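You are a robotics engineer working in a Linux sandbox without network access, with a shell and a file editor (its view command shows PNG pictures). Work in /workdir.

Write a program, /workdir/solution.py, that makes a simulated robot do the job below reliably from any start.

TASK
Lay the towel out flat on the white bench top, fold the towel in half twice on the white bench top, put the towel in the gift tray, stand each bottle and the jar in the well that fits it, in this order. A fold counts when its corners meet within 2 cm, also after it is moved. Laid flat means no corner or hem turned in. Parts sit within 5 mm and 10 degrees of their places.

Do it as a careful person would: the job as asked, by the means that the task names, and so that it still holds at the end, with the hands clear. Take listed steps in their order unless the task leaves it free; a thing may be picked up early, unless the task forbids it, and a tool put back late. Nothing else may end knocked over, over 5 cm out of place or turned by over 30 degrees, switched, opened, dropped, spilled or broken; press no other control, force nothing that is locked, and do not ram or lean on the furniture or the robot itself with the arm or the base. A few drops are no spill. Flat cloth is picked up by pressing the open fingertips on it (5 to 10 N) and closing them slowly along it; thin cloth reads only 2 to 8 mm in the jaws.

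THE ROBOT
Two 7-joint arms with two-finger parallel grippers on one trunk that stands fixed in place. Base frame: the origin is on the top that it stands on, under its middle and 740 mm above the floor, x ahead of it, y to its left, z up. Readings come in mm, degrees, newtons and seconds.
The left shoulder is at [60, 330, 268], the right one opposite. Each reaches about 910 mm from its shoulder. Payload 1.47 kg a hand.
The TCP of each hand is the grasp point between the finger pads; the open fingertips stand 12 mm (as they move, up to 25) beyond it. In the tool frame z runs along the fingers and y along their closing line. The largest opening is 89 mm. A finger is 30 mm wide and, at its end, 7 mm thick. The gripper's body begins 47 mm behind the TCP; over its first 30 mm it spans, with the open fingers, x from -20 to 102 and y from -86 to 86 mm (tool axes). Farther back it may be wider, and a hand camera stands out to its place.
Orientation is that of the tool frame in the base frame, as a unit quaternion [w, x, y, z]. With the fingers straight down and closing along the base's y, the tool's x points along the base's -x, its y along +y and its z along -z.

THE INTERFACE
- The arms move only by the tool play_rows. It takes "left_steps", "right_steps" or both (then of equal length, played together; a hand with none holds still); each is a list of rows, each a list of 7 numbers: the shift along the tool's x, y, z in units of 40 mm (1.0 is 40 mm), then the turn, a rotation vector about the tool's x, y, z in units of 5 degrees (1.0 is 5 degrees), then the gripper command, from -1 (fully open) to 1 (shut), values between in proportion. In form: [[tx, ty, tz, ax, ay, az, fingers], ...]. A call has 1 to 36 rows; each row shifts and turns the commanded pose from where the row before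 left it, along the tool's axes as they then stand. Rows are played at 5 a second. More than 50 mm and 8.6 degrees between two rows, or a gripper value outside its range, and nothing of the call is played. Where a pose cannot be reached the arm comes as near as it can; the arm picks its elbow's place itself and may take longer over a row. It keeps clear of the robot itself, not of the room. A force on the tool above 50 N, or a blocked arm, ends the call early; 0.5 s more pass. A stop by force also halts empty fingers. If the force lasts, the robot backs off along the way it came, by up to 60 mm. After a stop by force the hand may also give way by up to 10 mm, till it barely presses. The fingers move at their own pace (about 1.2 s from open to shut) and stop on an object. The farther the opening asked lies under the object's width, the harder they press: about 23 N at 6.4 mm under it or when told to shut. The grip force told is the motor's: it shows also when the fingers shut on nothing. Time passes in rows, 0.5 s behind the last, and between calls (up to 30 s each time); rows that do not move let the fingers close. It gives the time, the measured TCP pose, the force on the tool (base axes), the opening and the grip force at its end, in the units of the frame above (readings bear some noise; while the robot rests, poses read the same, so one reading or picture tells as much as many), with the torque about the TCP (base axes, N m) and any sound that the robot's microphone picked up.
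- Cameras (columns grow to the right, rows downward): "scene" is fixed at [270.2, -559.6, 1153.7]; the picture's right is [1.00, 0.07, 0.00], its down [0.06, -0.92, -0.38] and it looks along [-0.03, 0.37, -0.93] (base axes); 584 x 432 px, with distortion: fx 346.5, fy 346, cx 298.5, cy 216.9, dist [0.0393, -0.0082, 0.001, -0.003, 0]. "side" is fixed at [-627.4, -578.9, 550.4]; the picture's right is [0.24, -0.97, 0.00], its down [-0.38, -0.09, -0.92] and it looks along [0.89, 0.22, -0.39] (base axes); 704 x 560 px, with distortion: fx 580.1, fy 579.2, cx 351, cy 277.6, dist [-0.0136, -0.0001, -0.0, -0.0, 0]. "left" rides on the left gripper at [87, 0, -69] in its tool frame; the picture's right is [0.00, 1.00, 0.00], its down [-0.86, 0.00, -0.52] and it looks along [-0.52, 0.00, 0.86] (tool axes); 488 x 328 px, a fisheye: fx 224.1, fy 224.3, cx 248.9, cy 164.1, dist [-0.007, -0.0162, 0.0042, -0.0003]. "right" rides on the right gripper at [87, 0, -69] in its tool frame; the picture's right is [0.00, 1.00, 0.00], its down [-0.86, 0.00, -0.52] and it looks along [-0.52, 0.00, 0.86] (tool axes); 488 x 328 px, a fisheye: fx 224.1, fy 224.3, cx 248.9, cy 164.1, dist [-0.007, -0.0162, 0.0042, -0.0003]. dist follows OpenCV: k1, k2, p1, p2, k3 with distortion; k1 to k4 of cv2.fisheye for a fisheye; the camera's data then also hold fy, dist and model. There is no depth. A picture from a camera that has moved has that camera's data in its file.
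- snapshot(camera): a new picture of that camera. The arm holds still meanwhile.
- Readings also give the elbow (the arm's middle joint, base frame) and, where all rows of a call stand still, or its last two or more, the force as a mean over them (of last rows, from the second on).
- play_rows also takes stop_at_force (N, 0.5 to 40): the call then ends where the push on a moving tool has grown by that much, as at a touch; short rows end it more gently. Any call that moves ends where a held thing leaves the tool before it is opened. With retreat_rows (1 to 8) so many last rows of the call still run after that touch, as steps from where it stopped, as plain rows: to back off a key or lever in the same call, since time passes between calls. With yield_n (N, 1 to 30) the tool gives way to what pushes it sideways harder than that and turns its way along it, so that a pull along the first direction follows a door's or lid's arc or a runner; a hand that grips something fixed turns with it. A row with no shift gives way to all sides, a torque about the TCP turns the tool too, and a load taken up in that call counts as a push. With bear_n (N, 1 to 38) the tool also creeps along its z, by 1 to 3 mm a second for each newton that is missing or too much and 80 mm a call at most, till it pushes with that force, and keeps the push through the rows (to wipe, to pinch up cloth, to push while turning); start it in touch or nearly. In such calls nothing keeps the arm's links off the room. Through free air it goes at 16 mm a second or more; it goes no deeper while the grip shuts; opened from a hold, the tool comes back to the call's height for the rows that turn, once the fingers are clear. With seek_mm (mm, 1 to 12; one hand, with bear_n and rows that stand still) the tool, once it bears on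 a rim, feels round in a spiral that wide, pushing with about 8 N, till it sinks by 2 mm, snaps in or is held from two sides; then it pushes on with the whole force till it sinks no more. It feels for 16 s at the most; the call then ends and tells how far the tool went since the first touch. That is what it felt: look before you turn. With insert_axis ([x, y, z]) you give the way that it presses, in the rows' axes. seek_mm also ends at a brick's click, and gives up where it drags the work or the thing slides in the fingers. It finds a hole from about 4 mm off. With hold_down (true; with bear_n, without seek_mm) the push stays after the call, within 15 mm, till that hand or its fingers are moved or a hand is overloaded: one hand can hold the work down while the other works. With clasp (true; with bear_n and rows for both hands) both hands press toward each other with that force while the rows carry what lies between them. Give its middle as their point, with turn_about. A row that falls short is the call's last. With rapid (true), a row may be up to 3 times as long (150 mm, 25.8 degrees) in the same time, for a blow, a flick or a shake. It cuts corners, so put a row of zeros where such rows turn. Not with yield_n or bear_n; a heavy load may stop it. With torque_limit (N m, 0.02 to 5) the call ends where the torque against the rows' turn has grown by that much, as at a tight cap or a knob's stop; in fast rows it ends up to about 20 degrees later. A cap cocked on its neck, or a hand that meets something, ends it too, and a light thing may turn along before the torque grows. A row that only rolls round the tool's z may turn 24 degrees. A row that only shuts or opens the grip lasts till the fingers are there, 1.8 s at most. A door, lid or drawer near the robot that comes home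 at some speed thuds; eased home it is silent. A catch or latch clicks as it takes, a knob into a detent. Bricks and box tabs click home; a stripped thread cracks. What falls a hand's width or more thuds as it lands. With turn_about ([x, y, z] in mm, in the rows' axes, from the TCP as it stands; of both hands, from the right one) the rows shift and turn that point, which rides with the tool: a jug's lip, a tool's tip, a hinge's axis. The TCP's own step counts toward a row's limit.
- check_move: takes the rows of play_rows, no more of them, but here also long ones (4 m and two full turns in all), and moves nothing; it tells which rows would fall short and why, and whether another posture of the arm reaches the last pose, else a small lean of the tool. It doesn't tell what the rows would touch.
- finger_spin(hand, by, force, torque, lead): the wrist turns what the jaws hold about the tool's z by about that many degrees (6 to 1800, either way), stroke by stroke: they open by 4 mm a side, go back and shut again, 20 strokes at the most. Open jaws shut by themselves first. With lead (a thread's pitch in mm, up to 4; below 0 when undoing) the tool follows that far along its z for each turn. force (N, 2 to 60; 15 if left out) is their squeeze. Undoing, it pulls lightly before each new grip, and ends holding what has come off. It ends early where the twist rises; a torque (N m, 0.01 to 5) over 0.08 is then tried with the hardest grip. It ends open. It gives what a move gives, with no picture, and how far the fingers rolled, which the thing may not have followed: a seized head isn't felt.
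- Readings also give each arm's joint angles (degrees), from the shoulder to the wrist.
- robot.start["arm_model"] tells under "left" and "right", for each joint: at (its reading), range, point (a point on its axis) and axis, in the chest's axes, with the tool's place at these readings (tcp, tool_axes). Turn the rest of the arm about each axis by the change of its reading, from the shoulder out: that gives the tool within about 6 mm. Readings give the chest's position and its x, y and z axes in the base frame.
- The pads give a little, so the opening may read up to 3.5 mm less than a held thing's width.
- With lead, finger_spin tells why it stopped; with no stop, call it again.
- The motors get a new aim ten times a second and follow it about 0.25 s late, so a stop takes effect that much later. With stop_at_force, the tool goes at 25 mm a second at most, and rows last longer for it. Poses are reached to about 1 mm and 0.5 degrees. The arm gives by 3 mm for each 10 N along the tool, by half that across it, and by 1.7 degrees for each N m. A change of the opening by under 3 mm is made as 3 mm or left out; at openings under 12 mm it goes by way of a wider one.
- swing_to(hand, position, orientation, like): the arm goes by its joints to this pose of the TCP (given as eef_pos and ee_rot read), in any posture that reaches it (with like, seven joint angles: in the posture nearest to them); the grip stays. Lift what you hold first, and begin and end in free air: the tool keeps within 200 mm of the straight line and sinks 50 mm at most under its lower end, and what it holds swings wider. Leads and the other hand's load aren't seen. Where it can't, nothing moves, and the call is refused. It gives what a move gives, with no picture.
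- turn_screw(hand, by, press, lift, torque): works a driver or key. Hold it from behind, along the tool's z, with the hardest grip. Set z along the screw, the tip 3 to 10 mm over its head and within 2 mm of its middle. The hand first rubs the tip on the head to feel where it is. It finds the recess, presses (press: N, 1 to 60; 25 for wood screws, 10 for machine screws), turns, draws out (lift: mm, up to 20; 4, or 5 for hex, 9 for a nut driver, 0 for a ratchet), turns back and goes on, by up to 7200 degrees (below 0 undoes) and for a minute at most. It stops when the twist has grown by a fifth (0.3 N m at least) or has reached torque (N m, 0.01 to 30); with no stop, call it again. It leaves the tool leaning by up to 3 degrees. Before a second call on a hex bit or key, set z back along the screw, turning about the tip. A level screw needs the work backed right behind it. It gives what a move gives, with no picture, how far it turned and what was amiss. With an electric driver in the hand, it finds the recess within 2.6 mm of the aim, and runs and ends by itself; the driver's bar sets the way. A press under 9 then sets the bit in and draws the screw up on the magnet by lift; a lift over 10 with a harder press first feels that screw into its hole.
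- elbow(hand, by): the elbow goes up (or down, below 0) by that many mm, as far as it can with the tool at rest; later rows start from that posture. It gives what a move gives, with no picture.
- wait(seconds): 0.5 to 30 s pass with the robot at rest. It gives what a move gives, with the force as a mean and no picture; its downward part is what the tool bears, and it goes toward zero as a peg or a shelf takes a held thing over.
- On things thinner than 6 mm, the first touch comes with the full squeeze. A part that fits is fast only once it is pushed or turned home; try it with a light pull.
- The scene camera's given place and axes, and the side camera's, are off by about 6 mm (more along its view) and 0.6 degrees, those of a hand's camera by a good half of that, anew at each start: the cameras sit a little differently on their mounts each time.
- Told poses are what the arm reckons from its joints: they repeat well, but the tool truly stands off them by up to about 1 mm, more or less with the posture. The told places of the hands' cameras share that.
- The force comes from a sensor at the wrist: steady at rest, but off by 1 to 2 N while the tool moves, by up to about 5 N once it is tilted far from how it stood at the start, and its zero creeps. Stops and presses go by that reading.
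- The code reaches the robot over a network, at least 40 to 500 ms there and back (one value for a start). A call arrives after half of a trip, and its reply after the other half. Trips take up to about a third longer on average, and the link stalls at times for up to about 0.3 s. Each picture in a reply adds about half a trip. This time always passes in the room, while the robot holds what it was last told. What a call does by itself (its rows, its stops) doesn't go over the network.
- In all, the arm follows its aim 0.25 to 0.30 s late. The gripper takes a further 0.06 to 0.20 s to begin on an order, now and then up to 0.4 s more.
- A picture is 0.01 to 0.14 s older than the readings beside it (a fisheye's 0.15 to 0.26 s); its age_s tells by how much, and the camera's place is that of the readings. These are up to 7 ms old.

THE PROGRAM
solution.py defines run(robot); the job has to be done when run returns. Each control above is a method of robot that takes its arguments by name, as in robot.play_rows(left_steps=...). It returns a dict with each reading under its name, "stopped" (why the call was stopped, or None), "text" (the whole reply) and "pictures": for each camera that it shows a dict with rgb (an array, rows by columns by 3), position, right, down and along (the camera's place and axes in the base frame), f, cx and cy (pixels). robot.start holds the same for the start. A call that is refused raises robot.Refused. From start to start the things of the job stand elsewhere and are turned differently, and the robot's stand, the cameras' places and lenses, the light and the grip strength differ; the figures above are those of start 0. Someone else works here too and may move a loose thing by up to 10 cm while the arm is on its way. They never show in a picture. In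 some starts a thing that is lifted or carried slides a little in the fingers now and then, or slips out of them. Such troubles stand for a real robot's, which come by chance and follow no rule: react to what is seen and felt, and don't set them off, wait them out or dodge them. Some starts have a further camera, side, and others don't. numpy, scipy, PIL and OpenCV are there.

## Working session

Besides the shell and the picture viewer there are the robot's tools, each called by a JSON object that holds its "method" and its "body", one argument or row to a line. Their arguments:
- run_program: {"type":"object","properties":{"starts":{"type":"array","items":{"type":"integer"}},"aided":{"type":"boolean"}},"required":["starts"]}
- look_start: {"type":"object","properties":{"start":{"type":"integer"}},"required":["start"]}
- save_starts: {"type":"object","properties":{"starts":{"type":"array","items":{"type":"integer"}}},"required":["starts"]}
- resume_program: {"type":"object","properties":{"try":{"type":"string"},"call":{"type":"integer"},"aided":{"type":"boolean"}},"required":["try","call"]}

Start 0 reads:
time: 0.0
left_eef_pos: [463.2, -8.7, 275.4]
left_ee_rot: [0.001, 0.0, 1.0, -0.001]
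left_contact_force: [0.0, 0.0, 0.0]
left_torque: [0.0, 0.0, 0.0]
left_finger_gap: 88.8
left_finger_force: 0.0
left_joint angles: [24.6, 9.9, 16.9, 97.6, -3.0, 72.9, -137.8]
left_elbow: [144.0, 275.2, 548.1]
right_eef_pos: [68.2, -730.4, 331.0]
right_ee_rot: [0.0, 0.0, 1.0, 0.0]
right_contact_force: [0.0, 0.0, 0.0]
right_torque: [0.0, 0.0, 0.0]
right_finger_gap: 88.8
right_finger_force: 0.0
right_joint angles: [-86.8, -15.3, -1.8, 115.9, -0.5, 79.4, 91.6]
right_elbow: [56.7, -304.1, 565.0]
chest position: [-0.0, -0.1, 267.9]
chest axes: [[1.0, 0.0, 0.0], [0.0, 1.0, 0.0], [0.0, 0.0, 1.0]]
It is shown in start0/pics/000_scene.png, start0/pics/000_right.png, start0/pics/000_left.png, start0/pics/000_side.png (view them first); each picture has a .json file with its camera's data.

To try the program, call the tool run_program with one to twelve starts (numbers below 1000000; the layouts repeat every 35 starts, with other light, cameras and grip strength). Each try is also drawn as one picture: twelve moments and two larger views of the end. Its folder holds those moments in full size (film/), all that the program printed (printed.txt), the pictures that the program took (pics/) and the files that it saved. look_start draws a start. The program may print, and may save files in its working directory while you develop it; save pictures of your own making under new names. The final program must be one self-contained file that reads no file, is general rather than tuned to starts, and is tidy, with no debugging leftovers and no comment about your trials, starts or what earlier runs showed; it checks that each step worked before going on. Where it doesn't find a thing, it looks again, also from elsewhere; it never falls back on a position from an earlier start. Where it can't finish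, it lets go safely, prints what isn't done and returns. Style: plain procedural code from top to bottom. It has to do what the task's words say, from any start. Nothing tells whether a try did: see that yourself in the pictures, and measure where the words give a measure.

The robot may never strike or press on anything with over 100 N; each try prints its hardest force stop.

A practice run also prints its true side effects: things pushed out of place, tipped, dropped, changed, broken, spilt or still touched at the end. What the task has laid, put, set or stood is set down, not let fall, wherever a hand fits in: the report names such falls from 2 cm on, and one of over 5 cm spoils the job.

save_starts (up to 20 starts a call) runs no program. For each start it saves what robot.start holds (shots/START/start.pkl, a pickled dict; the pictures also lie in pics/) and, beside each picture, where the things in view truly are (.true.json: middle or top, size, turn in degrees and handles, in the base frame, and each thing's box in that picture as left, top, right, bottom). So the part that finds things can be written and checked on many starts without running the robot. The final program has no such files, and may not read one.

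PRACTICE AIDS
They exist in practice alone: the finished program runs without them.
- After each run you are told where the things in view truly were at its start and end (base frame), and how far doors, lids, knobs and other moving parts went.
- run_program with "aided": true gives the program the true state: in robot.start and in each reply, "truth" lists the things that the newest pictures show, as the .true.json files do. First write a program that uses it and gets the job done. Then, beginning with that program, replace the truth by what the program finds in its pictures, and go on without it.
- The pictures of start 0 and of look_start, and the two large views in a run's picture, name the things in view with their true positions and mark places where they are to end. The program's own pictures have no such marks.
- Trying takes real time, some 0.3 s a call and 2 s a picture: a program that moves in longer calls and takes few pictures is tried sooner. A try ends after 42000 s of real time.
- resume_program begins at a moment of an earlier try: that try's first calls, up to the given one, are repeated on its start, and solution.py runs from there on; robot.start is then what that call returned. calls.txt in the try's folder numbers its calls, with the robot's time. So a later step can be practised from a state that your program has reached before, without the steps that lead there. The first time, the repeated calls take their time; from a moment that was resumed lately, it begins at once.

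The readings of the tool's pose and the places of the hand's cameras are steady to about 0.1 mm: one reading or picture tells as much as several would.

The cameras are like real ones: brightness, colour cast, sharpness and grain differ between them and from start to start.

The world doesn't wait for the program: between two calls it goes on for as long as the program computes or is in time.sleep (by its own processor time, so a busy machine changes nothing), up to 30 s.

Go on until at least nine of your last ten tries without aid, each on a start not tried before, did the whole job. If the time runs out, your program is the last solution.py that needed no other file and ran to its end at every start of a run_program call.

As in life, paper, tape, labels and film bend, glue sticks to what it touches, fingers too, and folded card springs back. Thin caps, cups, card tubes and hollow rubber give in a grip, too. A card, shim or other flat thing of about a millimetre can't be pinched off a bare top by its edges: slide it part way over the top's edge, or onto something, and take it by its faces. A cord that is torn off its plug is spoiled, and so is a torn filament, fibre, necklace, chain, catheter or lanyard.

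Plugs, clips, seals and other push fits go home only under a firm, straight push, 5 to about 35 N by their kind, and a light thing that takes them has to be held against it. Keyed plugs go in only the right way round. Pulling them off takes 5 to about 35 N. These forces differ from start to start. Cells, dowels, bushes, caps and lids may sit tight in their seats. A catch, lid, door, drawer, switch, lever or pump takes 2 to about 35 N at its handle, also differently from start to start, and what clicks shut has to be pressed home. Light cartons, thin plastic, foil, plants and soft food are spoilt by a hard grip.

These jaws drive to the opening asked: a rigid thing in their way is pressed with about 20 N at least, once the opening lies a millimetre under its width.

```bash
cd /workdir; ls -laR . | head -60; cat start0/pics/*.json; nproc; free -g; python3 -c "import cv2, numpy, scipy; print(cv2.__version__, numpy.__version__, scipy.__version__)"; python3 --version
```

```text
.:
total 16
drwxr-xr-x  4 agent agent 4096 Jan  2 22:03 .
drwxr-xr-x 22 root  root  4096 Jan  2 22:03 ..
drwxr-xr-x  2 agent agent 4096 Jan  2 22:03 pics
drwxr-xr-x  3 agent agent 4096 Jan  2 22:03 start0

./pics:
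total 8
drwxr-xr-x 2 agent agent 4096 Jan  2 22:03 .
drwxr-xr-x 4 agent agent 4096 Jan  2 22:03 ..

./start0:
total 12
drwxr-xr-x 3 agent agent 4096 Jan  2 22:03 .
drwxr-xr-x 4 agent agent 4096 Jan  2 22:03 ..
drwxr-xr-x 2 agent agent 4096 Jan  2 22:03 pics

./start0/pics:
total 1248
drwxr-xr-x 2 agent agent   4096 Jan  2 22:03 .
drwxr-xr-x 3 agent agent   4096 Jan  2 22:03 ..
-rw-r--r-- 1 agent agent    266 Jan  1  1970 000_left.json
-rw-r--r-- 1 agent agent 185497 Jan  1  1970 000_left.png
-rw-r--r-- 1 agent agent    272 Jan  1  1970 000_right.json
-rw-r--r-- 1 agent agent 205216 Jan  1  1970 000_right.png
-rw-r--r-- 1 agent agent    272 Jan  1  1970 000_scene.json
-rw-r--r-- 1 agent agent 339313 Jan  1  1970 000_scene.png
-rw-r--r-- 1 agent agent    270 Jan  1  1970 000_side.json
-rw-r--r-- 1 agent agent 515852 Jan  1  1970 000_side.png
{"position": [376.8, -8.7, 344.7], "right": [0.001, 1.0, -0.0021], "down": [0.8552, 0.0002, 0.5182], "along": [0.5182, -0.0024, -0.8552], "f": 224.1, "cx": 248.9, "cy": 164.1, "fy": 224.3, "dist": [-0.007, -0.0162, 0.0042, -0.0003], "model": "fisheye", "age_s": 0.2}{"position": [-19.1, -730.1, 400.3], "right": [0.0013, 1.0, -0.0008], "down": [0.8565, -0.0007, 0.5162], "along": [0.5162, -0.0014, -0.8565], "f": 224.1, "cx": 248.9, "cy": 164.1, "fy": 224.3, "dist": [-0.007, -0.0162, 0.0042, -0.0003], "model": "fisheye", "age_s": 0.234}{"position": [270.2, -559.6, 1153.7], "right": [0.9977, 0.0678, 0.0], "down": [0.0628, -0.9249, -0.3751], "along": [-0.0254, 0.3742, -0.927], "f": 346.5, "cx": 298.5, "cy": 216.9, "fy": 346.0, "dist": [0.0393, -0.0082, 0.001, -0.003, 0], "model": "radial", "age_s": 0.056}{"position": [-627.4, -578.9, 550.4], "right": [0.2418, -0.9703, 0.0], "down": [-0.3756, -0.0936, -0.922], "along": [0.8947, 0.223, -0.3871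], "f": 580.1, "cx": 351.0, "cy": 277.6, "fy": 579.2, "dist": [-0.0136, -0.0001, -0.0, -0.0, 0], "model": "radial", "age_s": 0.084}2
               total        used        free      shared  buff/cache   available
Mem:               3           0           3           0           0           3
Swap:              0           0           0
4.12.0 2.3.5 1.16.1
Python 3.13.15
```

View /workdir/start0/pics/000_scene.png

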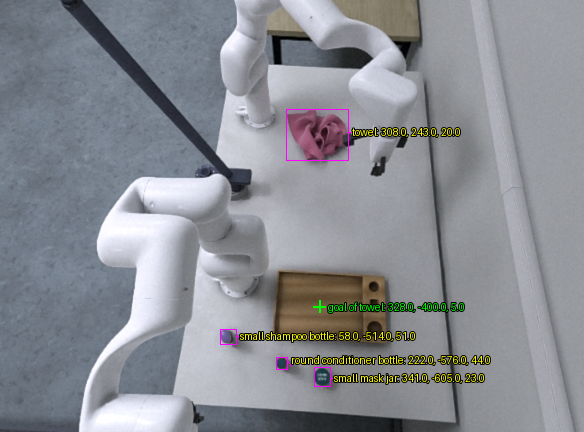

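View /workdir/start0/pics/000_right.png

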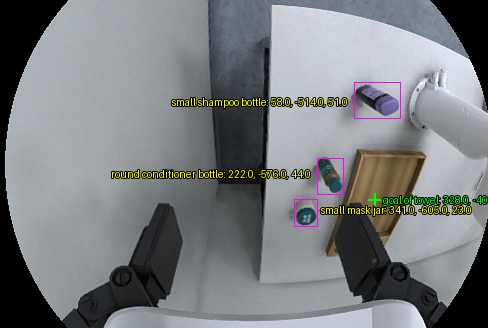

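View /workdir/start0/pics/000_left.png

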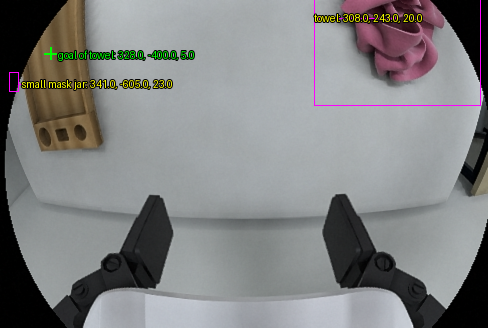

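View /workdir/start0/pics/000_side.png

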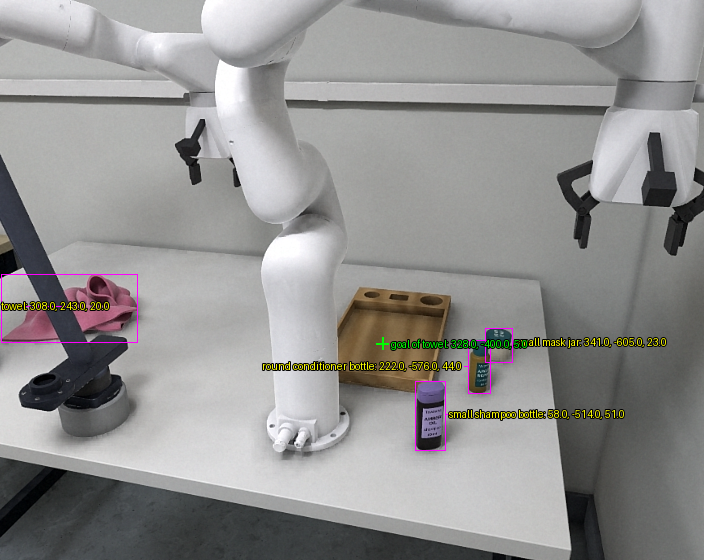

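{"method": "save_starts", "body": {
  "starts": [0,1,2,3,4,5,6,7,8,9,10,11,12,13,14,15,16,17,18,19]
}}

```text
shots/0: start.pkl, pics/000_scene.true.json, pics/000_right.true.json, pics/000_left.true.json, pics/000_side.true.json
shots/1: start.pkl, pics/000_scene.true.json, pics/000_right.true.json, pics/000_left.true.json, pics/000_side.true.json
shots/2: start.pkl, pics/000_scene.true.json, pics/000_right.true.json, pics/000_left.true.json, pics/000_side.true.json
shots/3: start.pkl, pics/000_scene.true.json, pics/000_right.true.json, pics/000_left.true.json, pics/000_side.true.json
shots/4: start.pkl, pics/000_scene.true.json, pics/000_right.true.json, pics/000_left.true.json, pics/000_side.true.json
shots/5: start.pkl, pics/000_scene.true.json, pics/000_right.true.json, pics/000_left.true.json, pics/000_side.true.json
shots/6: start.pkl, pics/000_scene.true.json, pics/000_right.true.json, pics/000_left.true.json, pics/000_side.true.json
shots/7: start.pkl, pics/000_scene.true.json, pics/000_right.true.json, pics/000_left.true.json, pics/000_side.true.json
shots/8: start.pkl, pics/000_scene.true.json, pics/000_right.true.json, pics/000_left.true.json, pics/000_side.true.json
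shots/9: start.pkl, pics/000_scene.true.json, pics/000_right.true.json, pics/000_left.true.json, pics/000_side.true.json
shots/10: start.pkl, pics/000_scene.true.json, pics/000_right.true.json, pics/000_left.true.json, pics/000_side.true.json
shots/11: start.pkl, pics/000_scene.true.json, pics/000_right.true.json, pics/000_left.true.json, pics/000_side.true.json
shots/12: start.pkl, pics/000_scene.true.json, pics/000_right.true.json, pics/000_left.true.json, pics/000_side.true.json
shots/13: start.pkl, pics/000_scene.true.json, pics/000_right.true.json, pics/000_left.true.json, pics/000_side.true.json
shots/14: start.pkl, pics/000_scene.true.json, pics/000_right.true.json, pics/000_left.true.json, pics/000_side.true.json
shots/15: start.pkl, pics/000_scene.true.json, pics/000_right.true.json, pics/000_left.true.json, pics/000_side.true.json
shots/16: start.pkl, pics/000_scene.true.json, pics/000_right.true.json, pics/000_left.true.json, pics/000_side.true.json
shots/17: start.pkl, pics/000_scene.true.json, pics/000_right.true.json, pics/000_left.true.json, pics/000_side.true.json
shots/18: start.pkl, pics/000_scene.true.json, pics/000_right.true.json, pics/000_left.true.json, pics/000_side.true.json
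shots/19: start.pkl, pics/000_scene.true.json, pics/000_right.true.json, pics/000_left.true.json, pics/000_side.true.json
```

```bash
cd /workdir; ls shots/0 shots/0/pics; cat shots/0/pics/000_scene.true.json; echo; python3 -c "
import pickle
d=pickle.load(open('shots/0/start.pkl','rb'))
for k,v in d.items():
    if k=='pictures':
        for c,p in v.items():
            print(c,{kk:(vv if kk!='rgb' else vv.shape) for kk,vv in p.items()})
    else: print(k,':',v)
"
```

```text
shots/0:
pics
start.pkl

shots/0/pics:
000_left.json
000_left.png
000_left.true.json
000_right.json
000_right.png
000_right.true.json
000_scene.json
000_scene.png
000_scene.true.json
000_side.json
000_side.png
000_side.true.json
{"time_s": 0.0, "things": [{"name": "towel", "centre": [308.0, 243.0, 20.0], "corners": [[283.0, 354.0, 16.0], [168.0, 341.0, 4.0], [261.0, 133.0, 3.0], [410.0, 222.0, 3.0]], "top_z": 88.0, "own_corners": [[318.0, 175.0, 3.0], [400.0, 269.0, 3.0], [168.0, 341.0, 4.0], [311.0, 125.0, 27.0]], "lies_open": 0.32, "box": [286, 109, 348, 160]}, {"name": "white bench top", "top": [320.0, -50.0, 0.0], "size": [1280.0, 800.0], "yaw": -90.0}, {"name": "tray", "top": [328.0, -400.0, 5.0], "size": [193.0, 274.0], "yaw": -90.0}, {"name": "round conditioner bottle", "centre": [222.0, -576.0, 44.0], "size": [32.0, 32.0, 88.0], "yaw": -48.0, "tilt": 0, "foot_top_z": [0.0, 88.0], "box": [276, 357, 287, 369]}, {"name": "small shampoo bottle", "centre": [58.0, -514.0, 51.0], "size": [38.0, 26.0, 102.0], "yaw": -62.0, "tilt": 0, "foot_top_z": [0.0, 102.0], "box": [220, 329, 236, 344]}, {"name": "small mask jar", "centre": [341.0, -605.0, 23.0], "size": [46.0, 46.0, 46.0], "yaw": -178.0, "tilt": 0, "foot_top_z": [0.0, 46.0], "box": [314, 367, 330, 386]}]}
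stopped : None
text : time: 0.0
left_eef_pos: [463.2, -8.7, 275.4]
left_ee_rot: [0.001, 0.0, 1.0, -0.001]
left_contact_force: [0.0, 0.0, 0.0]
left_torque: [0.0, 0.0, 0.0]
left_finger_gap: 88.8
left_finger_force: 0.0
left_joint angles: [24.6, 9.9, 16.9, 97.6, -3.0, 72.9, -137.8]
left_elbow: [144.0, 275.2, 548.1]
right_eef_pos: [68.2, -730.4, 331.0]
right_ee_rot: [0.0, 0.0, 1.0, 0.0]
right_contact_force: [0.0, 0.0, 0.0]
right_torque: [0.0, 0.0, 0.0]
right_finger_gap: 88.8
right_finger_force: 0.0
right_joint angles: [-86.8, -15.3, -1.8, 115.9, -0.5, 79.4, 91.6]
right_elbow: [56.7, -304.1, 565.0]
chest position: [-0.0, -0.1, 267.9]
chest axes: [[1.0, 0.0, 0.0], [0.0, 1.0, 0.0], [0.0, 0.0, 1.0]]
time : 0.0
left_eef_pos : [463.2, -8.7, 275.4]
left_ee_rot : [0.001, 0.0, 1.0, -0.001]
left_contact_force : [0.0, 0.0, 0.0]
left_torque : [0.0, 0.0, 0.0]
left_finger_gap : 88.8
left_finger_force : 0.0
left_joint angles : [24.6, 9.9, 16.9, 97.6, -3.0, 72.9, -137.8]
left_elbow : [144.0, 275.2, 548.1]
right_eef_pos : [68.2, -730.4, 331.0]
right_ee_rot : [0.0, 0.0, 1.0, 0.0]
right_contact_force : [0.0, 0.0, 0.0]
right_torque : [0.0, 0.0, 0.0]
right_finger_gap : 88.8
right_finger_force : 0.0
right_joint angles : [-86.8, -15.3, -1.8, 115.9, -0.5, 79.4, 91.6]
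right_elbow : [56.7, -304.1, 565.0]
chest position : [-0.0, -0.1, 267.9]
chest axes : [[1.0, 0.0, 0.0], [0.0, 1.0, 0.0], [0.0, 0.0, 1.0]]
scene {'position': array([ 270.2, -559.6, 1153.7]), 'right': array([0.9977, 0.0678, 0.    ]), 'down': array([ 0.0628, -0.9249, -0.3751]), 'along': array([-0.0254,  0.3742, -0.927 ]), 'f': 346.5, 'cx': 298.5, 'cy': 216.9, 'fy': 346.0, 'dist': array([ 0.0393, -0.0082,  0.001 , -0.003 ,  0.    ]), 'model': 'radial', 'age_s': 0.056, 'rgb': (432, 584, 3)}
right {'position': array([ -19.1, -730.1,  400.3]), 'right': array([ 1.3e-03,  1.0e+00, -8.0e-04]), 'down': array([ 8.565e-01, -7.000e-04,  5.162e-01]), 'along': array([ 0.5162, -0.0014, -0.8565]), 'f': 224.1, 'cx': 248.9, 'cy': 164.1, 'fy': 224.3, 'dist': array([-0.007 , -0.0162,  0.0042, -0.0003]), 'model': 'fisheye', 'age_s': 0.234, 'rgb': (328, 488, 3)}
left {'position': array([376.8,  -8.7, 344.7]), 'right': array([ 0.001 ,  1.    , -0.0021]), 'down': array([8.552e-01, 2.000e-04, 5.182e-01]), 'along': array([ 0.5182, -0.0024, -0.8552]), 'f': 224.1, 'cx': 248.9, 'cy': 164.1, 'fy': 224.3, 'dist': array([-0.007 , -0.0162,  0.0042, -0.0003]), 'model': 'fisheye', 'age_s': 0.2, 'rgb': (328, 488, 3)}
side {'position': array([-627.4, -578.9,  550.4]), 'right': array([ 0.2418, -0.9703,  0.    ]), 'down': array([-0.3756, -0.0936, -0.922 ]), 'along': array([ 0.8947,  0.223 , -0.3871]), 'f': 580.1, 'cx': 351.0, 'cy': 277.6, 'fy': 579.2, 'dist': array([-0.0136, -0.0001, -0.    , -0.    ,  0.    ]), 'model': 'radial', 'age_s': 0.084, 'rgb': (560, 704, 3)}
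arm_model : {'left': {'at': [24.59, 9.86, 16.95, 97.6, -3.03, 72.86, -137.83], 'range': [[-175.0, 175.0], [-116.0, 118.0], [-175.0, 175.0], [-3.0, 181.0], [-175.0, 175.0], [-95.0, 178.0], [-175.0, 175.0]], 'point': [[60.0, 330.0, 0.0], [60.0, 330.0, 0.0], [105.6, 309.1, 288.7], [144.3, 274.6, 280.1], [406.5, 42.5, 253.8], [406.5, 42.5, 253.8], [463.0, -8.6, 157.0]], 'axis': [[0.0, 0.0, -1.0], [0.4161, 0.9093, 0.0], [-0.1558, 0.0713, -0.9852], [0.6592, 0.7503, -0.0499], [-0.7086, 0.642, 0.2927], [0.6716, 0.7409, 0.0005], [-0.0019, 0.001, 1.0]], 'slides': [False, False, False, False, False, False, False], 'tcp': [463.2, -8.8, 7.2], 'tool_axes': [[-1.0, 0.0004, -0.0019], [0.0004, 1.0, -0.001], [0.0019, -0.001, -1.0]]}, 'right': {'at': [-86.78, -15.27, -1.78, 115.85, -0.48, 79.42, 91.63], 'range': [[-175.0, 175.0], [-116.0, 118.0], [-175.0, 175.0], [-3.0, 181.0], [-175.0, 175.0], [-95.0, 178.0], [-175.0, 175.0]], 'point': [[60.0, -330.0, 0.0], [60.0, -330.0, 0.0], [55.7, -252.9, 282.7], [56.9, -303.6, 296.5], [66.0, -654.4, 309.8], [66.0, -654.4, 309.8], [68.1, -730.3, 212.8]], 'axis': [[0.0, 0.0, 1.0], [0.9984, 0.0562, 0.0], [-0.0148, 0.263, 0.9647], [0.9996, 0.0263, 0.0082], [0.0273, -0.9826, -0.1837], [0.9996, 0.0278, -0.0001], [-0.0001, 0.0001, -1.0]], 'slides': [False, False, False, False, False, False, False], 'tcp': [68.1, -730.3, 63.0], 'tool_axes': [[-1.0, 0.0006, 0.0001], [0.0006, 1.0, 0.0001], [-0.0001, 0.0001, -1.0]]}}
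```

{"method": "save_starts", "body": {
  "starts": [20,21,22,23,24,25,26,27,28,29,30,31,32,33,34]
}}

```text
shots/20: start.pkl, pics/000_scene.true.json, pics/000_right.true.json, pics/000_left.true.json, pics/000_side.true.json
shots/21: start.pkl, pics/000_scene.true.json, pics/000_right.true.json, pics/000_left.true.json, pics/000_side.true.json
shots/22: start.pkl, pics/000_scene.true.json, pics/000_right.true.json, pics/000_left.true.json, pics/000_side.true.json
shots/23: start.pkl, pics/000_scene.true.json, pics/000_right.true.json, pics/000_left.true.json, pics/000_side.true.json
shots/24: start.pkl, pics/000_scene.true.json, pics/000_right.true.json, pics/000_left.true.json, pics/000_side.true.json
shots/25: start.pkl, pics/000_scene.true.json, pics/000_right.true.json, pics/000_left.true.json, pics/000_side.true.json
shots/26: start.pkl, pics/000_scene.true.json, pics/000_right.true.json, pics/000_left.true.json, pics/000_side.true.json
shots/27: start.pkl, pics/000_scene.true.json, pics/000_right.true.json, pics/000_left.true.json, pics/000_side.true.json
shots/28: start.pkl, pics/000_scene.true.json, pics/000_right.true.json, pics/000_left.true.json, pics/000_side.true.json
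shots/29: start.pkl, pics/000_scene.true.json, pics/000_right.true.json, pics/000_left.true.json, pics/000_side.true.json
shots/30: start.pkl, pics/000_scene.true.json, pics/000_right.true.json, pics/000_left.true.json, pics/000_side.true.json
shots/31: start.pkl, pics/000_scene.true.json, pics/000_right.true.json, pics/000_left.true.json, pics/000_side.true.json
shots/32: start.pkl, pics/000_scene.true.json, pics/000_right.true.json, pics/000_left.true.json, pics/000_side.true.json
shots/33: start.pkl, pics/000_scene.true.json, pics/000_right.true.json, pics/000_left.true.json, pics/000_side.true.json
shots/34: start.pkl, pics/000_scene.true.json, pics/000_right.true.json, pics/000_left.true.json, pics/000_side.true.json
```

```bash
cd /workdir; mkdir -p tools view; cat > tools/summ.py <<'E'
import pickle, json, glob, os, numpy as np
from PIL import Image
ims=[]
for s in range(35):
    d=pickle.load(open(f'shots/{s}/start.pkl','rb'))
    T={}
    for f in glob.glob(f'shots/{s}/pics/*.true.json'):
        for t in json.load(open(f))['things']:
            T[t['name']]=t
    print('---',s, list(d['pictures']), d['left_eef_pos'], d['right_eef_pos'], d['chest position'], d['pictures']['scene']['position'], d['pictures']['scene']['rgb'].shape)
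    for n,t in T.items():
        print('   ',n,{k:v for k,v in t.items() if k not in('name','box','corners','foot_top_z')})
    ims.append(d['pictures']['scene']['rgb'])
for k in range(3):
    sub=ims[k*12:(k+1)*12]
    W=Image.new('RGB',(4*500,3*370))
    for i,im in enumerate(sub):
        W.paste(Image.fromarray(im).resize((500,370)),((i%4)*500,(i//4)*370))
    W.save(f'view/scenes{k}.png')
E
python3 tools/summ.py > view/summ.txt; head -c 14000 view/summ.txt
```

```text
--- 0 ['scene', 'right', 'left', 'side'] [463.2, -8.7, 275.4] [68.2, -730.4, 331.0] [-0.0, -0.1, 267.9] [ 270.2 -559.6 1153.7] (432, 584, 3)
    towel {'centre': [308.0, 243.0, 20.0], 'top_z': 88.0, 'own_corners': [[318.0, 175.0, 3.0], [400.0, 269.0, 3.0], [168.0, 341.0, 4.0], [311.0, 125.0, 27.0]], 'lies_open': 0.32}
    white bench top {'top': [320.0, -50.0, 0.0], 'size': [1280.0, 800.0], 'yaw': -90.0}
    tray {'top': [328.0, -400.0, 5.0], 'size': [193.0, 274.0], 'yaw': -90.0}
    round conditioner bottle {'centre': [222.0, -576.0, 44.0], 'size': [32.0, 32.0, 88.0], 'yaw': -48.0, 'tilt': 0}
    small shampoo bottle {'centre': [58.0, -514.0, 51.0], 'size': [38.0, 26.0, 102.0], 'yaw': -62.0, 'tilt': 0}
    small mask jar {'centre': [341.0, -605.0, 23.0], 'size': [46.0, 46.0, 46.0], 'yaw': -178.0, 'tilt': 0}
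--- 1 ['scene', 'right', 'left', 'side'] [387.3, -56.3, 316.1] [68.6, -730.3, 284.0] [0.2, -0.0, 267.9] [ 603.1 -389.9 1127.8] (432, 584, 3)
    towel {'centre': [343.0, 206.0, 21.0], 'top_z': 88.0, 'own_corners': [[339.0, 125.0, 3.0], [431.0, 224.0, 3.0], [228.0, 314.0, 3.0], [323.0, 92.0, 18.0]], 'lies_open': 0.3}
    white bench top {'top': [320.0, -50.0, 0.0], 'size': [1280.0, 800.0], 'yaw': -90.0}
    tray {'top': [328.0, -400.0, 5.0], 'size': [193.0, 274.0], 'yaw': -90.0}
    round conditioner bottle {'centre': [441.0, -579.0, 44.0], 'size': [32.0, 32.0, 88.0], 'yaw': -88.0, 'tilt': 0}
    small shampoo bottle {'centre': [271.0, -600.0, 51.0], 'size': [38.0, 26.0, 102.0], 'yaw': 162.0, 'tilt': 0}
    small mask jar {'centre': [68.0, -519.0, 23.0], 'size': [46.0, 46.0, 46.0], 'yaw': 73.0, 'tilt': 0}
--- 2 ['scene', 'right', 'left', 'side'] [462.5, -14.2, 363.0] [68.0, -730.3, 354.9] [0.3, -0.1, 267.9] [ 225.2 -164.1 1197. ] (432, 584, 3)
    towel {'centre': [279.0, -8.0, 21.0], 'top_z': 77.0, 'own_corners': [[247.0, -84.0, 3.0], [358.0, 3.0, 3.0], [205.0, 133.0, 3.0], [263.0, -108.0, 41.0]], 'lies_open': 0.28}
    white bench top {'top': [270.0, -200.0, 0.0], 'size': [1280.0, 800.0], 'yaw': -90.0}
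    tray {'top': [278.0, -550.0, 5.0], 'size': [193.0, 274.0], 'yaw': -90.0}
    round conditioner bottle {'centre': [231.0, -705.0, 44.0], 'size': [32.0, 32.0, 88.0], 'yaw': 61.0, 'tilt': 0}
    small shampoo bottle {'centre': [42.0, -653.0, 51.0], 'size': [38.0, 26.0, 102.0], 'yaw': -20.0, 'tilt': 0}
    small mask jar {'centre': [137.0, -794.0, 23.0], 'size': [46.0, 46.0, 46.0], 'yaw': 92.0, 'tilt': 0}
--- 3 ['scene', 'right', 'left', 'side'] [319.5, -24.5, 374.6] [68.2, -730.5, 375.4] [-0.0, 0.2, 268.1] [ 582.6 -456.8 1155.3] (432, 584, 3)
    towel {'centre': [362.0, 227.0, 22.0], 'top_z': 82.0, 'own_corners': [[327.0, 157.0, 3.0], [436.0, 237.0, 3.0], [309.0, 350.0, 3.0], [362.0, 127.0, 31.0]], 'lies_open': 0.26}
    white bench top {'top': [320.0, -50.0, 0.0], 'size': [1280.0, 800.0], 'yaw': -90.0}
    tray {'top': [328.0, -400.0, 5.0], 'size': [193.0, 274.0], 'yaw': -90.0}
    round conditioner bottle {'centre': [480.0, -643.0, 44.0], 'size': [32.0, 32.0, 88.0], 'yaw': -29.0, 'tilt': 0}
    small shampoo bottle {'centre': [244.0, -614.0, 51.0], 'size': [38.0, 26.0, 102.0], 'yaw': 88.0, 'tilt': 0}
    small mask jar {'centre': [76.0, -543.0, 23.0], 'size': [46.0, 46.0, 46.0], 'yaw': 83.0, 'tilt': 0}
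--- 4 ['scene', 'right', 'left', 'side'] [332.0, 207.7, 369.4] [369.6, -128.8, 343.7] [-0.1, 0.0, 268.1] [ 483.6 -447.4 1394.9] (432, 584, 3)
    towel {'centre': [363.0, 371.0, 19.0], 'top_z': 87.0, 'own_corners': [[389.0, 316.0, 3.0], [444.0, 416.0, 3.0], [225.0, 452.0, 3.0], [351.0, 237.0, 4.0]], 'lies_open': 0.33}
    white bench top {'top': [320.0, 150.0, 0.0], 'size': [1280.0, 800.0], 'yaw': -90.0}
    tray {'top': [328.0, -200.0, 5.0], 'size': [193.0, 274.0], 'yaw': -90.0}
    round conditioner bottle {'centre': [426.0, -450.0, 44.0], 'size': [32.0, 32.0, 88.0], 'yaw': 12.0, 'tilt': 0}
    small shampoo bottle {'centre': [576.0, -286.0, 51.0], 'size': [38.0, 26.0, 102.0], 'yaw': 63.0, 'tilt': 0}
    small mask jar {'centre': [82.0, -226.0, 23.0], 'size': [46.0, 46.0, 46.0], 'yaw': -134.0, 'tilt': 0}
    gift tray {'centre': [360.0, -200.0, 13.0], 'size': [205.0, 350.0, 26.0], 'yaw': -90.0, 'tilt': 0}
--- 5 ['scene', 'right', 'left', 'side'] [427.7, 176.6, 307.8] [369.6, -129.5, 360.4] [-0.1, 0.0, 267.9] [ 101.6  -83.5 1115.6] (432, 584, 3)
    towel {'centre': [287.0, 369.0, 22.0], 'top_z': 73.0, 'own_corners': [[300.0, 303.0, 3.0], [367.0, 406.0, 3.0], [157.0, 461.0, 3.0], [290.0, 246.0, 22.0]], 'lies_open': 0.29}
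    white bench top {'top': [320.0, 150.0, 0.0], 'size': [1280.0, 800.0], 'yaw': -90.0}
    tray {'top': [328.0, -200.0, 5.0], 'size': [193.0, 274.0], 'yaw': -90.0}
    round conditioner bottle {'centre': [429.0, -357.0, 44.0], 'size': [32.0, 32.0, 88.0], 'yaw': -66.0, 'tilt': 0}
    small shampoo bottle {'centre': [394.0, -431.0, 51.0], 'size': [38.0, 26.0, 102.0], 'yaw': -5.0, 'tilt': 0}
    small mask jar {'centre': [273.0, -396.0, 23.0], 'size': [46.0, 46.0, 46.0], 'yaw': 118.0, 'tilt': 0}
    gift tray {'centre': [360.0, -200.0, 13.0], 'size': [205.0, 350.0, 26.0], 'yaw': -90.0, 'tilt': 0}
--- 6 ['scene', 'right', 'left', 'side'] [354.9, 165.1, 351.7] [442.0, -134.6, 277.2] [0.0, -0.1, 268.2] [ 328.1  305.6 1484.7] (432, 584, 3)
    towel {'centre': [294.0, 435.0, 21.0], 'top_z': 63.0, 'own_corners': [[304.0, 374.0, 3.0], [376.0, 472.0, 3.0], [191.0, 531.0, 3.0], [293.0, 311.0, 19.0]], 'lies_open': 0.29}
    white bench top {'top': [320.0, 150.0, 0.0], 'size': [1280.0, 800.0], 'yaw': -90.0}
    tray {'top': [328.0, -200.0, 5.0], 'size': [193.0, 274.0], 'yaw': -90.0}
    round conditioner bottle {'centre': [555.0, -405.0, 44.0], 'size': [32.0, 32.0, 88.0], 'yaw': -63.0, 'tilt': 0}
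    small shampoo bottle {'centre': [310.0, -354.0, 51.0], 'size': [38.0, 26.0, 102.0], 'yaw': 33.0, 'tilt': 0}
    small mask jar {'centre': [55.0, -176.0, 23.0], 'size': [46.0, 46.0, 46.0], 'yaw': 53.0, 'tilt': 0}
    gift tray {'centre': [360.0, -200.0, 13.0], 'size': [205.0, 350.0, 26.0], 'yaw': -90.0, 'tilt': 0}
--- 7 ['scene', 'right', 'left', 'side'] [390.3, 32.9, 280.5] [361.5, -289.6, 351.4] [0.1, -0.1, 268.0] [ 342.2  150.3 1118.2] (432, 584, 3)
    towel {'centre': [340.0, 318.0, 22.0], 'top_z': 90.0, 'own_corners': [[337.0, 243.0, 3.0], [427.0, 339.0, 4.0], [243.0, 426.0, 3.0], [338.0, 195.0, 22.0]], 'lies_open': 0.27}
    white bench top {'top': [320.0, 50.0, 0.0], 'size': [1280.0, 800.0], 'yaw': -90.0}
    tray {'top': [328.0, -300.0, 5.0], 'size': [193.0, 274.0], 'yaw': -90.0}
    round conditioner bottle {'centre': [301.0, -519.0, 44.0], 'size': [32.0, 32.0, 88.0], 'yaw': -167.0, 'tilt': 0}
    small shampoo bottle {'centre': [201.0, -483.0, 51.0], 'size': [38.0, 26.0, 102.0], 'yaw': 133.0, 'tilt': 0}
    small mask jar {'centre': [462.0, -464.0, 23.0], 'size': [46.0, 46.0, 46.0], 'yaw': -17.0, 'tilt': 0}
    gift tray {'centre': [360.0, -300.0, 13.0], 'size': [205.0, 350.0, 26.0], 'yaw': -90.0, 'tilt': 0}
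--- 8 ['scene', 'right', 'left', 'side'] [474.0, 242.6, 271.1] [372.2, -122.8, 354.6] [0.1, -0.1, 267.9] [  51.4  -52.9 1139.3] (432, 584, 3)
    towel {'centre': [360.0, 309.0, 20.0], 'top_z': 75.0, 'own_corners': [[383.0, 256.0, 3.0], [437.0, 364.0, 3.0], [189.0, 365.0, 4.0], [379.0, 187.0, 10.0]], 'lies_open': 0.33}
    white bench top {'top': [320.0, 150.0, 0.0], 'size': [1280.0, 800.0], 'yaw': -90.0}
    tray {'top': [328.0, -200.0, 5.0], 'size': [193.0, 274.0], 'yaw': -90.0}
    round conditioner bottle {'centre': [216.0, -357.0, 44.0], 'size': [32.0, 32.0, 88.0], 'yaw': -5.0, 'tilt': 0}
    small shampoo bottle {'centre': [426.0, -423.0, 51.0], 'size': [38.0, 26.0, 102.0], 'yaw': -136.0, 'tilt': 0}
    small mask jar {'centre': [330.0, -387.0, 23.0], 'size': [46.0, 46.0, 46.0], 'yaw': -105.0, 'tilt': 0}
    gift tray {'centre': [360.0, -200.0, 13.0], 'size': [205.0, 350.0, 26.0], 'yaw': -90.0, 'tilt': 0}
--- 9 ['scene', 'right', 'left', 'side'] [317.0, -48.9, 375.7] [361.5, -537.6, 319.6] [-0.0, 0.0, 268.0] [ 253.6 -224.5 1180.4] (432, 584, 3)
    towel {'centre': [199.0, 30.0, 19.0], 'top_z': 54.0, 'own_corners': [[236.0, -47.0, 3.0], [250.0, 94.0, 3.0], [53.0, 80.0, 4.0], [234.0, -90.0, 17.0]], 'lies_open': 0.29}
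    white bench top {'top': [332.0, -163.0, 0.0], 'size': [1280.0, 800.0], 'yaw': -45.0}
    tray {'top': [585.0, -405.0, 5.0], 'size': [193.0, 274.0], 'yaw': -45.0}
    round conditioner bottle {'centre': [701.0, -589.0, 44.0], 'size': [32.0, 32.0, 88.0], 'yaw': -147.0, 'tilt': 0}
    small shampoo bottle {'centre': [752.0, -510.0, 51.0], 'size': [38.0, 26.0, 102.0], 'yaw': -60.0, 'tilt': 0}
    small mask jar {'centre': [515.0, -670.0, 23.0], 'size': [46.0, 46.0, 46.0], 'yaw': 40.0, 'tilt': 0}
    gift tray {'centre': [608.0, -382.0, 13.0], 'size': [205.0, 350.0, 26.0], 'yaw': -45.0, 'tilt': 0}
--- 10 ['scene', 'right', 'left', 'side'] [437.0, 244.4, 279.1] [221.5, -574.8, 276.3] [0.0, 0.1, 268.1] [ 121.4  -67.  1186.4] (432, 584, 3)
    towel {'centre': [265.0, 341.0, 21.0], 'top_z': 74.0, 'own_corners': [[268.0, 257.0, 3.0], [357.0, 360.0, 4.0], [165.0, 452.0, 3.0], [229.0, 219.0, 17.0]], 'lies_open': 0.28}
    white bench top {'top': [320.0, 150.0, 0.0], 'size': [1280.0, 800.0], 'yaw': -90.0}
    tray {'top': [328.0, -200.0, 5.0], 'size': [193.0, 274.0], 'yaw': -90.0}
    round conditioner bottle {'centre': [411.0, -377.0, 44.0], 'size': [32.0, 32.0, 88.0], 'yaw': 1.0, 'tilt': 0}
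    small shampoo bottle {'centre': [289.0, -393.0, 51.0], 'size': [38.0, 26.0, 102.0], 'yaw': -80.0, 'tilt': 0}
    small mask jar {'centre': [201.0, -412.0, 23.0], 'size': [46.0, 46.0, 46.0], 'yaw': -58.0, 'tilt': 0}
--- 11 ['scene', 'right', 'left', 'side'] [390.5, 33.2, 278.0] [156.5, -718.9, 336.5] [-0.1, 0.0, 268.0] [ 528.1   27.1 1560.5] (432, 584, 3)
    towel {'centre': [310.0, 239.0, 20.0], 'top_z': 85.0, 'own_corners': [[343.0, 174.0, 3.0], [371.0, 303.0, 3.0], [135.0, 247.0, 5.0], [367.0, 141.0, 28.0]], 'lies_open': 0.32}
    white bench top {'top': [320.0, 50.0, 0.0], 'size': [1280.0, 800.0], 'yaw': -90.0}
    tray {'top': [328.0, -300.0, 5.0], 'size': [193.0, 274.0], 'yaw': -90.0}
    round conditioner bottle {'centre': [333.0, -504.0, 44.0], 'size': [32.0, 32.0, 88.0], 'yaw': -27.0, 'tilt': 0}
    small shampoo bottle {'centre': [166.0, -488.0, 51.0], 'size': [38.0, 26.0, 102.0], 'yaw': -117.0, 'tilt': 0}
    small mask jar {'centre': [202.0, -560.0, 23.0], 'size': [46.0, 46.0, 46.0], 'yaw': -24.0, 'tilt': 0}
    gift tray {'centre': [360.0, -300.0, 13.0], 'size': [205.0, 350.0, 26.0], 'yaw': -90.0, 'tilt': 0}
--- 12 ['scene', 'right', 'left', 'side'] [400.7, 231.9, 292.6] [428.7, -175.4, 280.7] [-0.1, -0.1, 268.1] [  81.6   25.8 1107.7] (432, 584, 3)
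    towel {'centre': [368.0, 357.0, 21.0], 'top_z': 87.0, 'own_corners': [[393.0, 301.0, 3.0], [444.0, 408.0, 5.0], [223.0, 407.0, 3.0], [402.0, 242.0, 22.0]], 'lies_open': 0.3}
    white bench top {'top': [320.0, 150.0, 0.0], 'size': [1280.0, 800.0], 'yaw': -90.0}
    tray {'top': [328.0, -200.0, 5.0], 'size': [193.0, 274.0], 'yaw': -90.0}
    round conditioner bottle {'centre': [333.0, -428.0, 44.0], 'size': [32.0, 32.0, 88.0], 'yaw': 117.0, 'tilt': 0}
    small shampoo bottle {'centre': [507.0, -384.0, 51.0], 'size': [38.0, 26.0, 102.0], 'yaw': 97.0, 'tilt': 0}
    small mask jar {'centre': [419.0, -396.0, 23.0], 'size': [46.0, 46.0, 46.0], 'yaw': 87.0, 'tilt': 0}
    gift tray {'centre': [360.0, -200.0, 13.0], 'size': [205.0, 350.0, 26.0], 'yaw': -90.0, 'tilt': 0}
--- 13 ['scene', 'right', 'left', 'side'] [340.4, 194.0, 361.8] [537.7, -68.7, 343.3] [0.0, -0.0, 267.8] [ 338.9  339.3 1079.9] (432, 584, 3)
    towel {'centre': [316.0, 502.0, 22.0], 'top_z': 95.0, 'own_corners': [[312.0, 445.0, 3.0], [397.0, 529.0, 3.0], [220.0, 607.0, 3.0], [284.0, 377.0, 14.0]], 'lies_open': 0.3}
    white bench top {'top': [320.0, 200.0, 0.0], 'size': [1280.0, 800.0], 'yaw': -90.0}
    tray {'top': [328.0, -150.0, 5.0], 'size': [193.0, 274.0], 'yaw': -90.0}
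    round conditioner bottle {'centre': [383.0, -334.0, 44.0], 'size': [32.0, 32.0, 88.0], 'yaw': 79.0, 'tilt': 0}
    small shampoo bottle {'centre': [461.0, -300.0, 51.0], 'size': [38.0, 26.0, 102.0], 'yaw': -140.0, 'tilt': 0}
    small mask jar {'centre': [310.0, -337.0, 23.0], 'size': [46.0, 46.0, 46.0], 'yaw': 162.0, 'tilt': 0}
    gift tray {'centre': [360.0, -150.0, 13.0], 'size': [205.0, 350.0, 26.0], 'yaw': -90.0, 'tilt': 0}
--- 14 ['scene', 'right', 'left', 'side'] [390.2, -34.3, 331.7] [68.4, -730.9, 295.2] [-0.0, -0.1, 268.1] [-160.1 -611.4 1437.6] (432, 584, 3)
    towel {'centre': [343.0, 210.0, 21.0], 'top_z': 91.0, 'own_corners': [[333.0, 139.0, 3.0], [432.0, 218.0, 3.0], [242.0, 334.0, 3.0], [309.0, 98.0, 23.0]], 'lies_open': 0.31}
    white bench top {'top': [320.0, -50.0, 0.0], 'size': [1280.0, 800.0], 'yaw': -90.0}
    tray {'top': [328.0, -400.0, 5.0], 'size': [193.0, 274.0], 'yaw': -90.0}
    round conditioner bottle {'centre': [67.0, -482.0, 44.0], 'size': [32.0, 32.0, 88.0], 'yaw': 81.0, 'tilt': 0}
    small shampoo bottle {'centre': [397.0, -570.0, 51.0], 'size': [38.0, 26.0, 102.0], 'yaw': 144.0, 'tilt': 0}
    small mask jar {'centre': [233.0, -616.0, 23.0], 'size': [46.0, 46.0, 46.0], 'yaw': 25.0, 'tilt': 0}
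--- 15 ['scene', 'right', 'left', 'side'] [444.8, 127.6, 271.5] [413.9, -206.7, 319.3] [0.0, 0.1, 268.2] [ -28.9  -76.7 1086.5] (432, 584, 3)
    towel {'centre': [396.0, 338.0, 21.0], 'top_z': 83.0, 'own_corners': [[415.0, 271.0, 3.0], [475.0, 381.0, 3.0], [272.0, 423.0, 3.0], [407.0, 219.0, 23.0]], 'lies_open': 0.3}
    white bench top {'top': [320.0, 100.0, 0.0], 'size': [1280.0, 800.0], 'yaw': -90.0}
    tray {'top': [328.0, -250.0, 5.0], 'size': [193.0, 274.0], 'yaw': -90.0}
    round conditioner bottle {'centre': [497.0, -430.0, 44.0], 'size': [32.0, 32.0, 88.0], 'yaw': 45.0, 'tilt': 0}
    small shampoo bottle {'centre': [276.0, -494.0, 51.0], 'size': [38.0, 26.0, 102.0], 'yaw': -58.0, 'tilt': 0}
    small mask jar {'centre': [240.0, -421.0, 23.0], 'size': [46.0, 46.0, 46.
```

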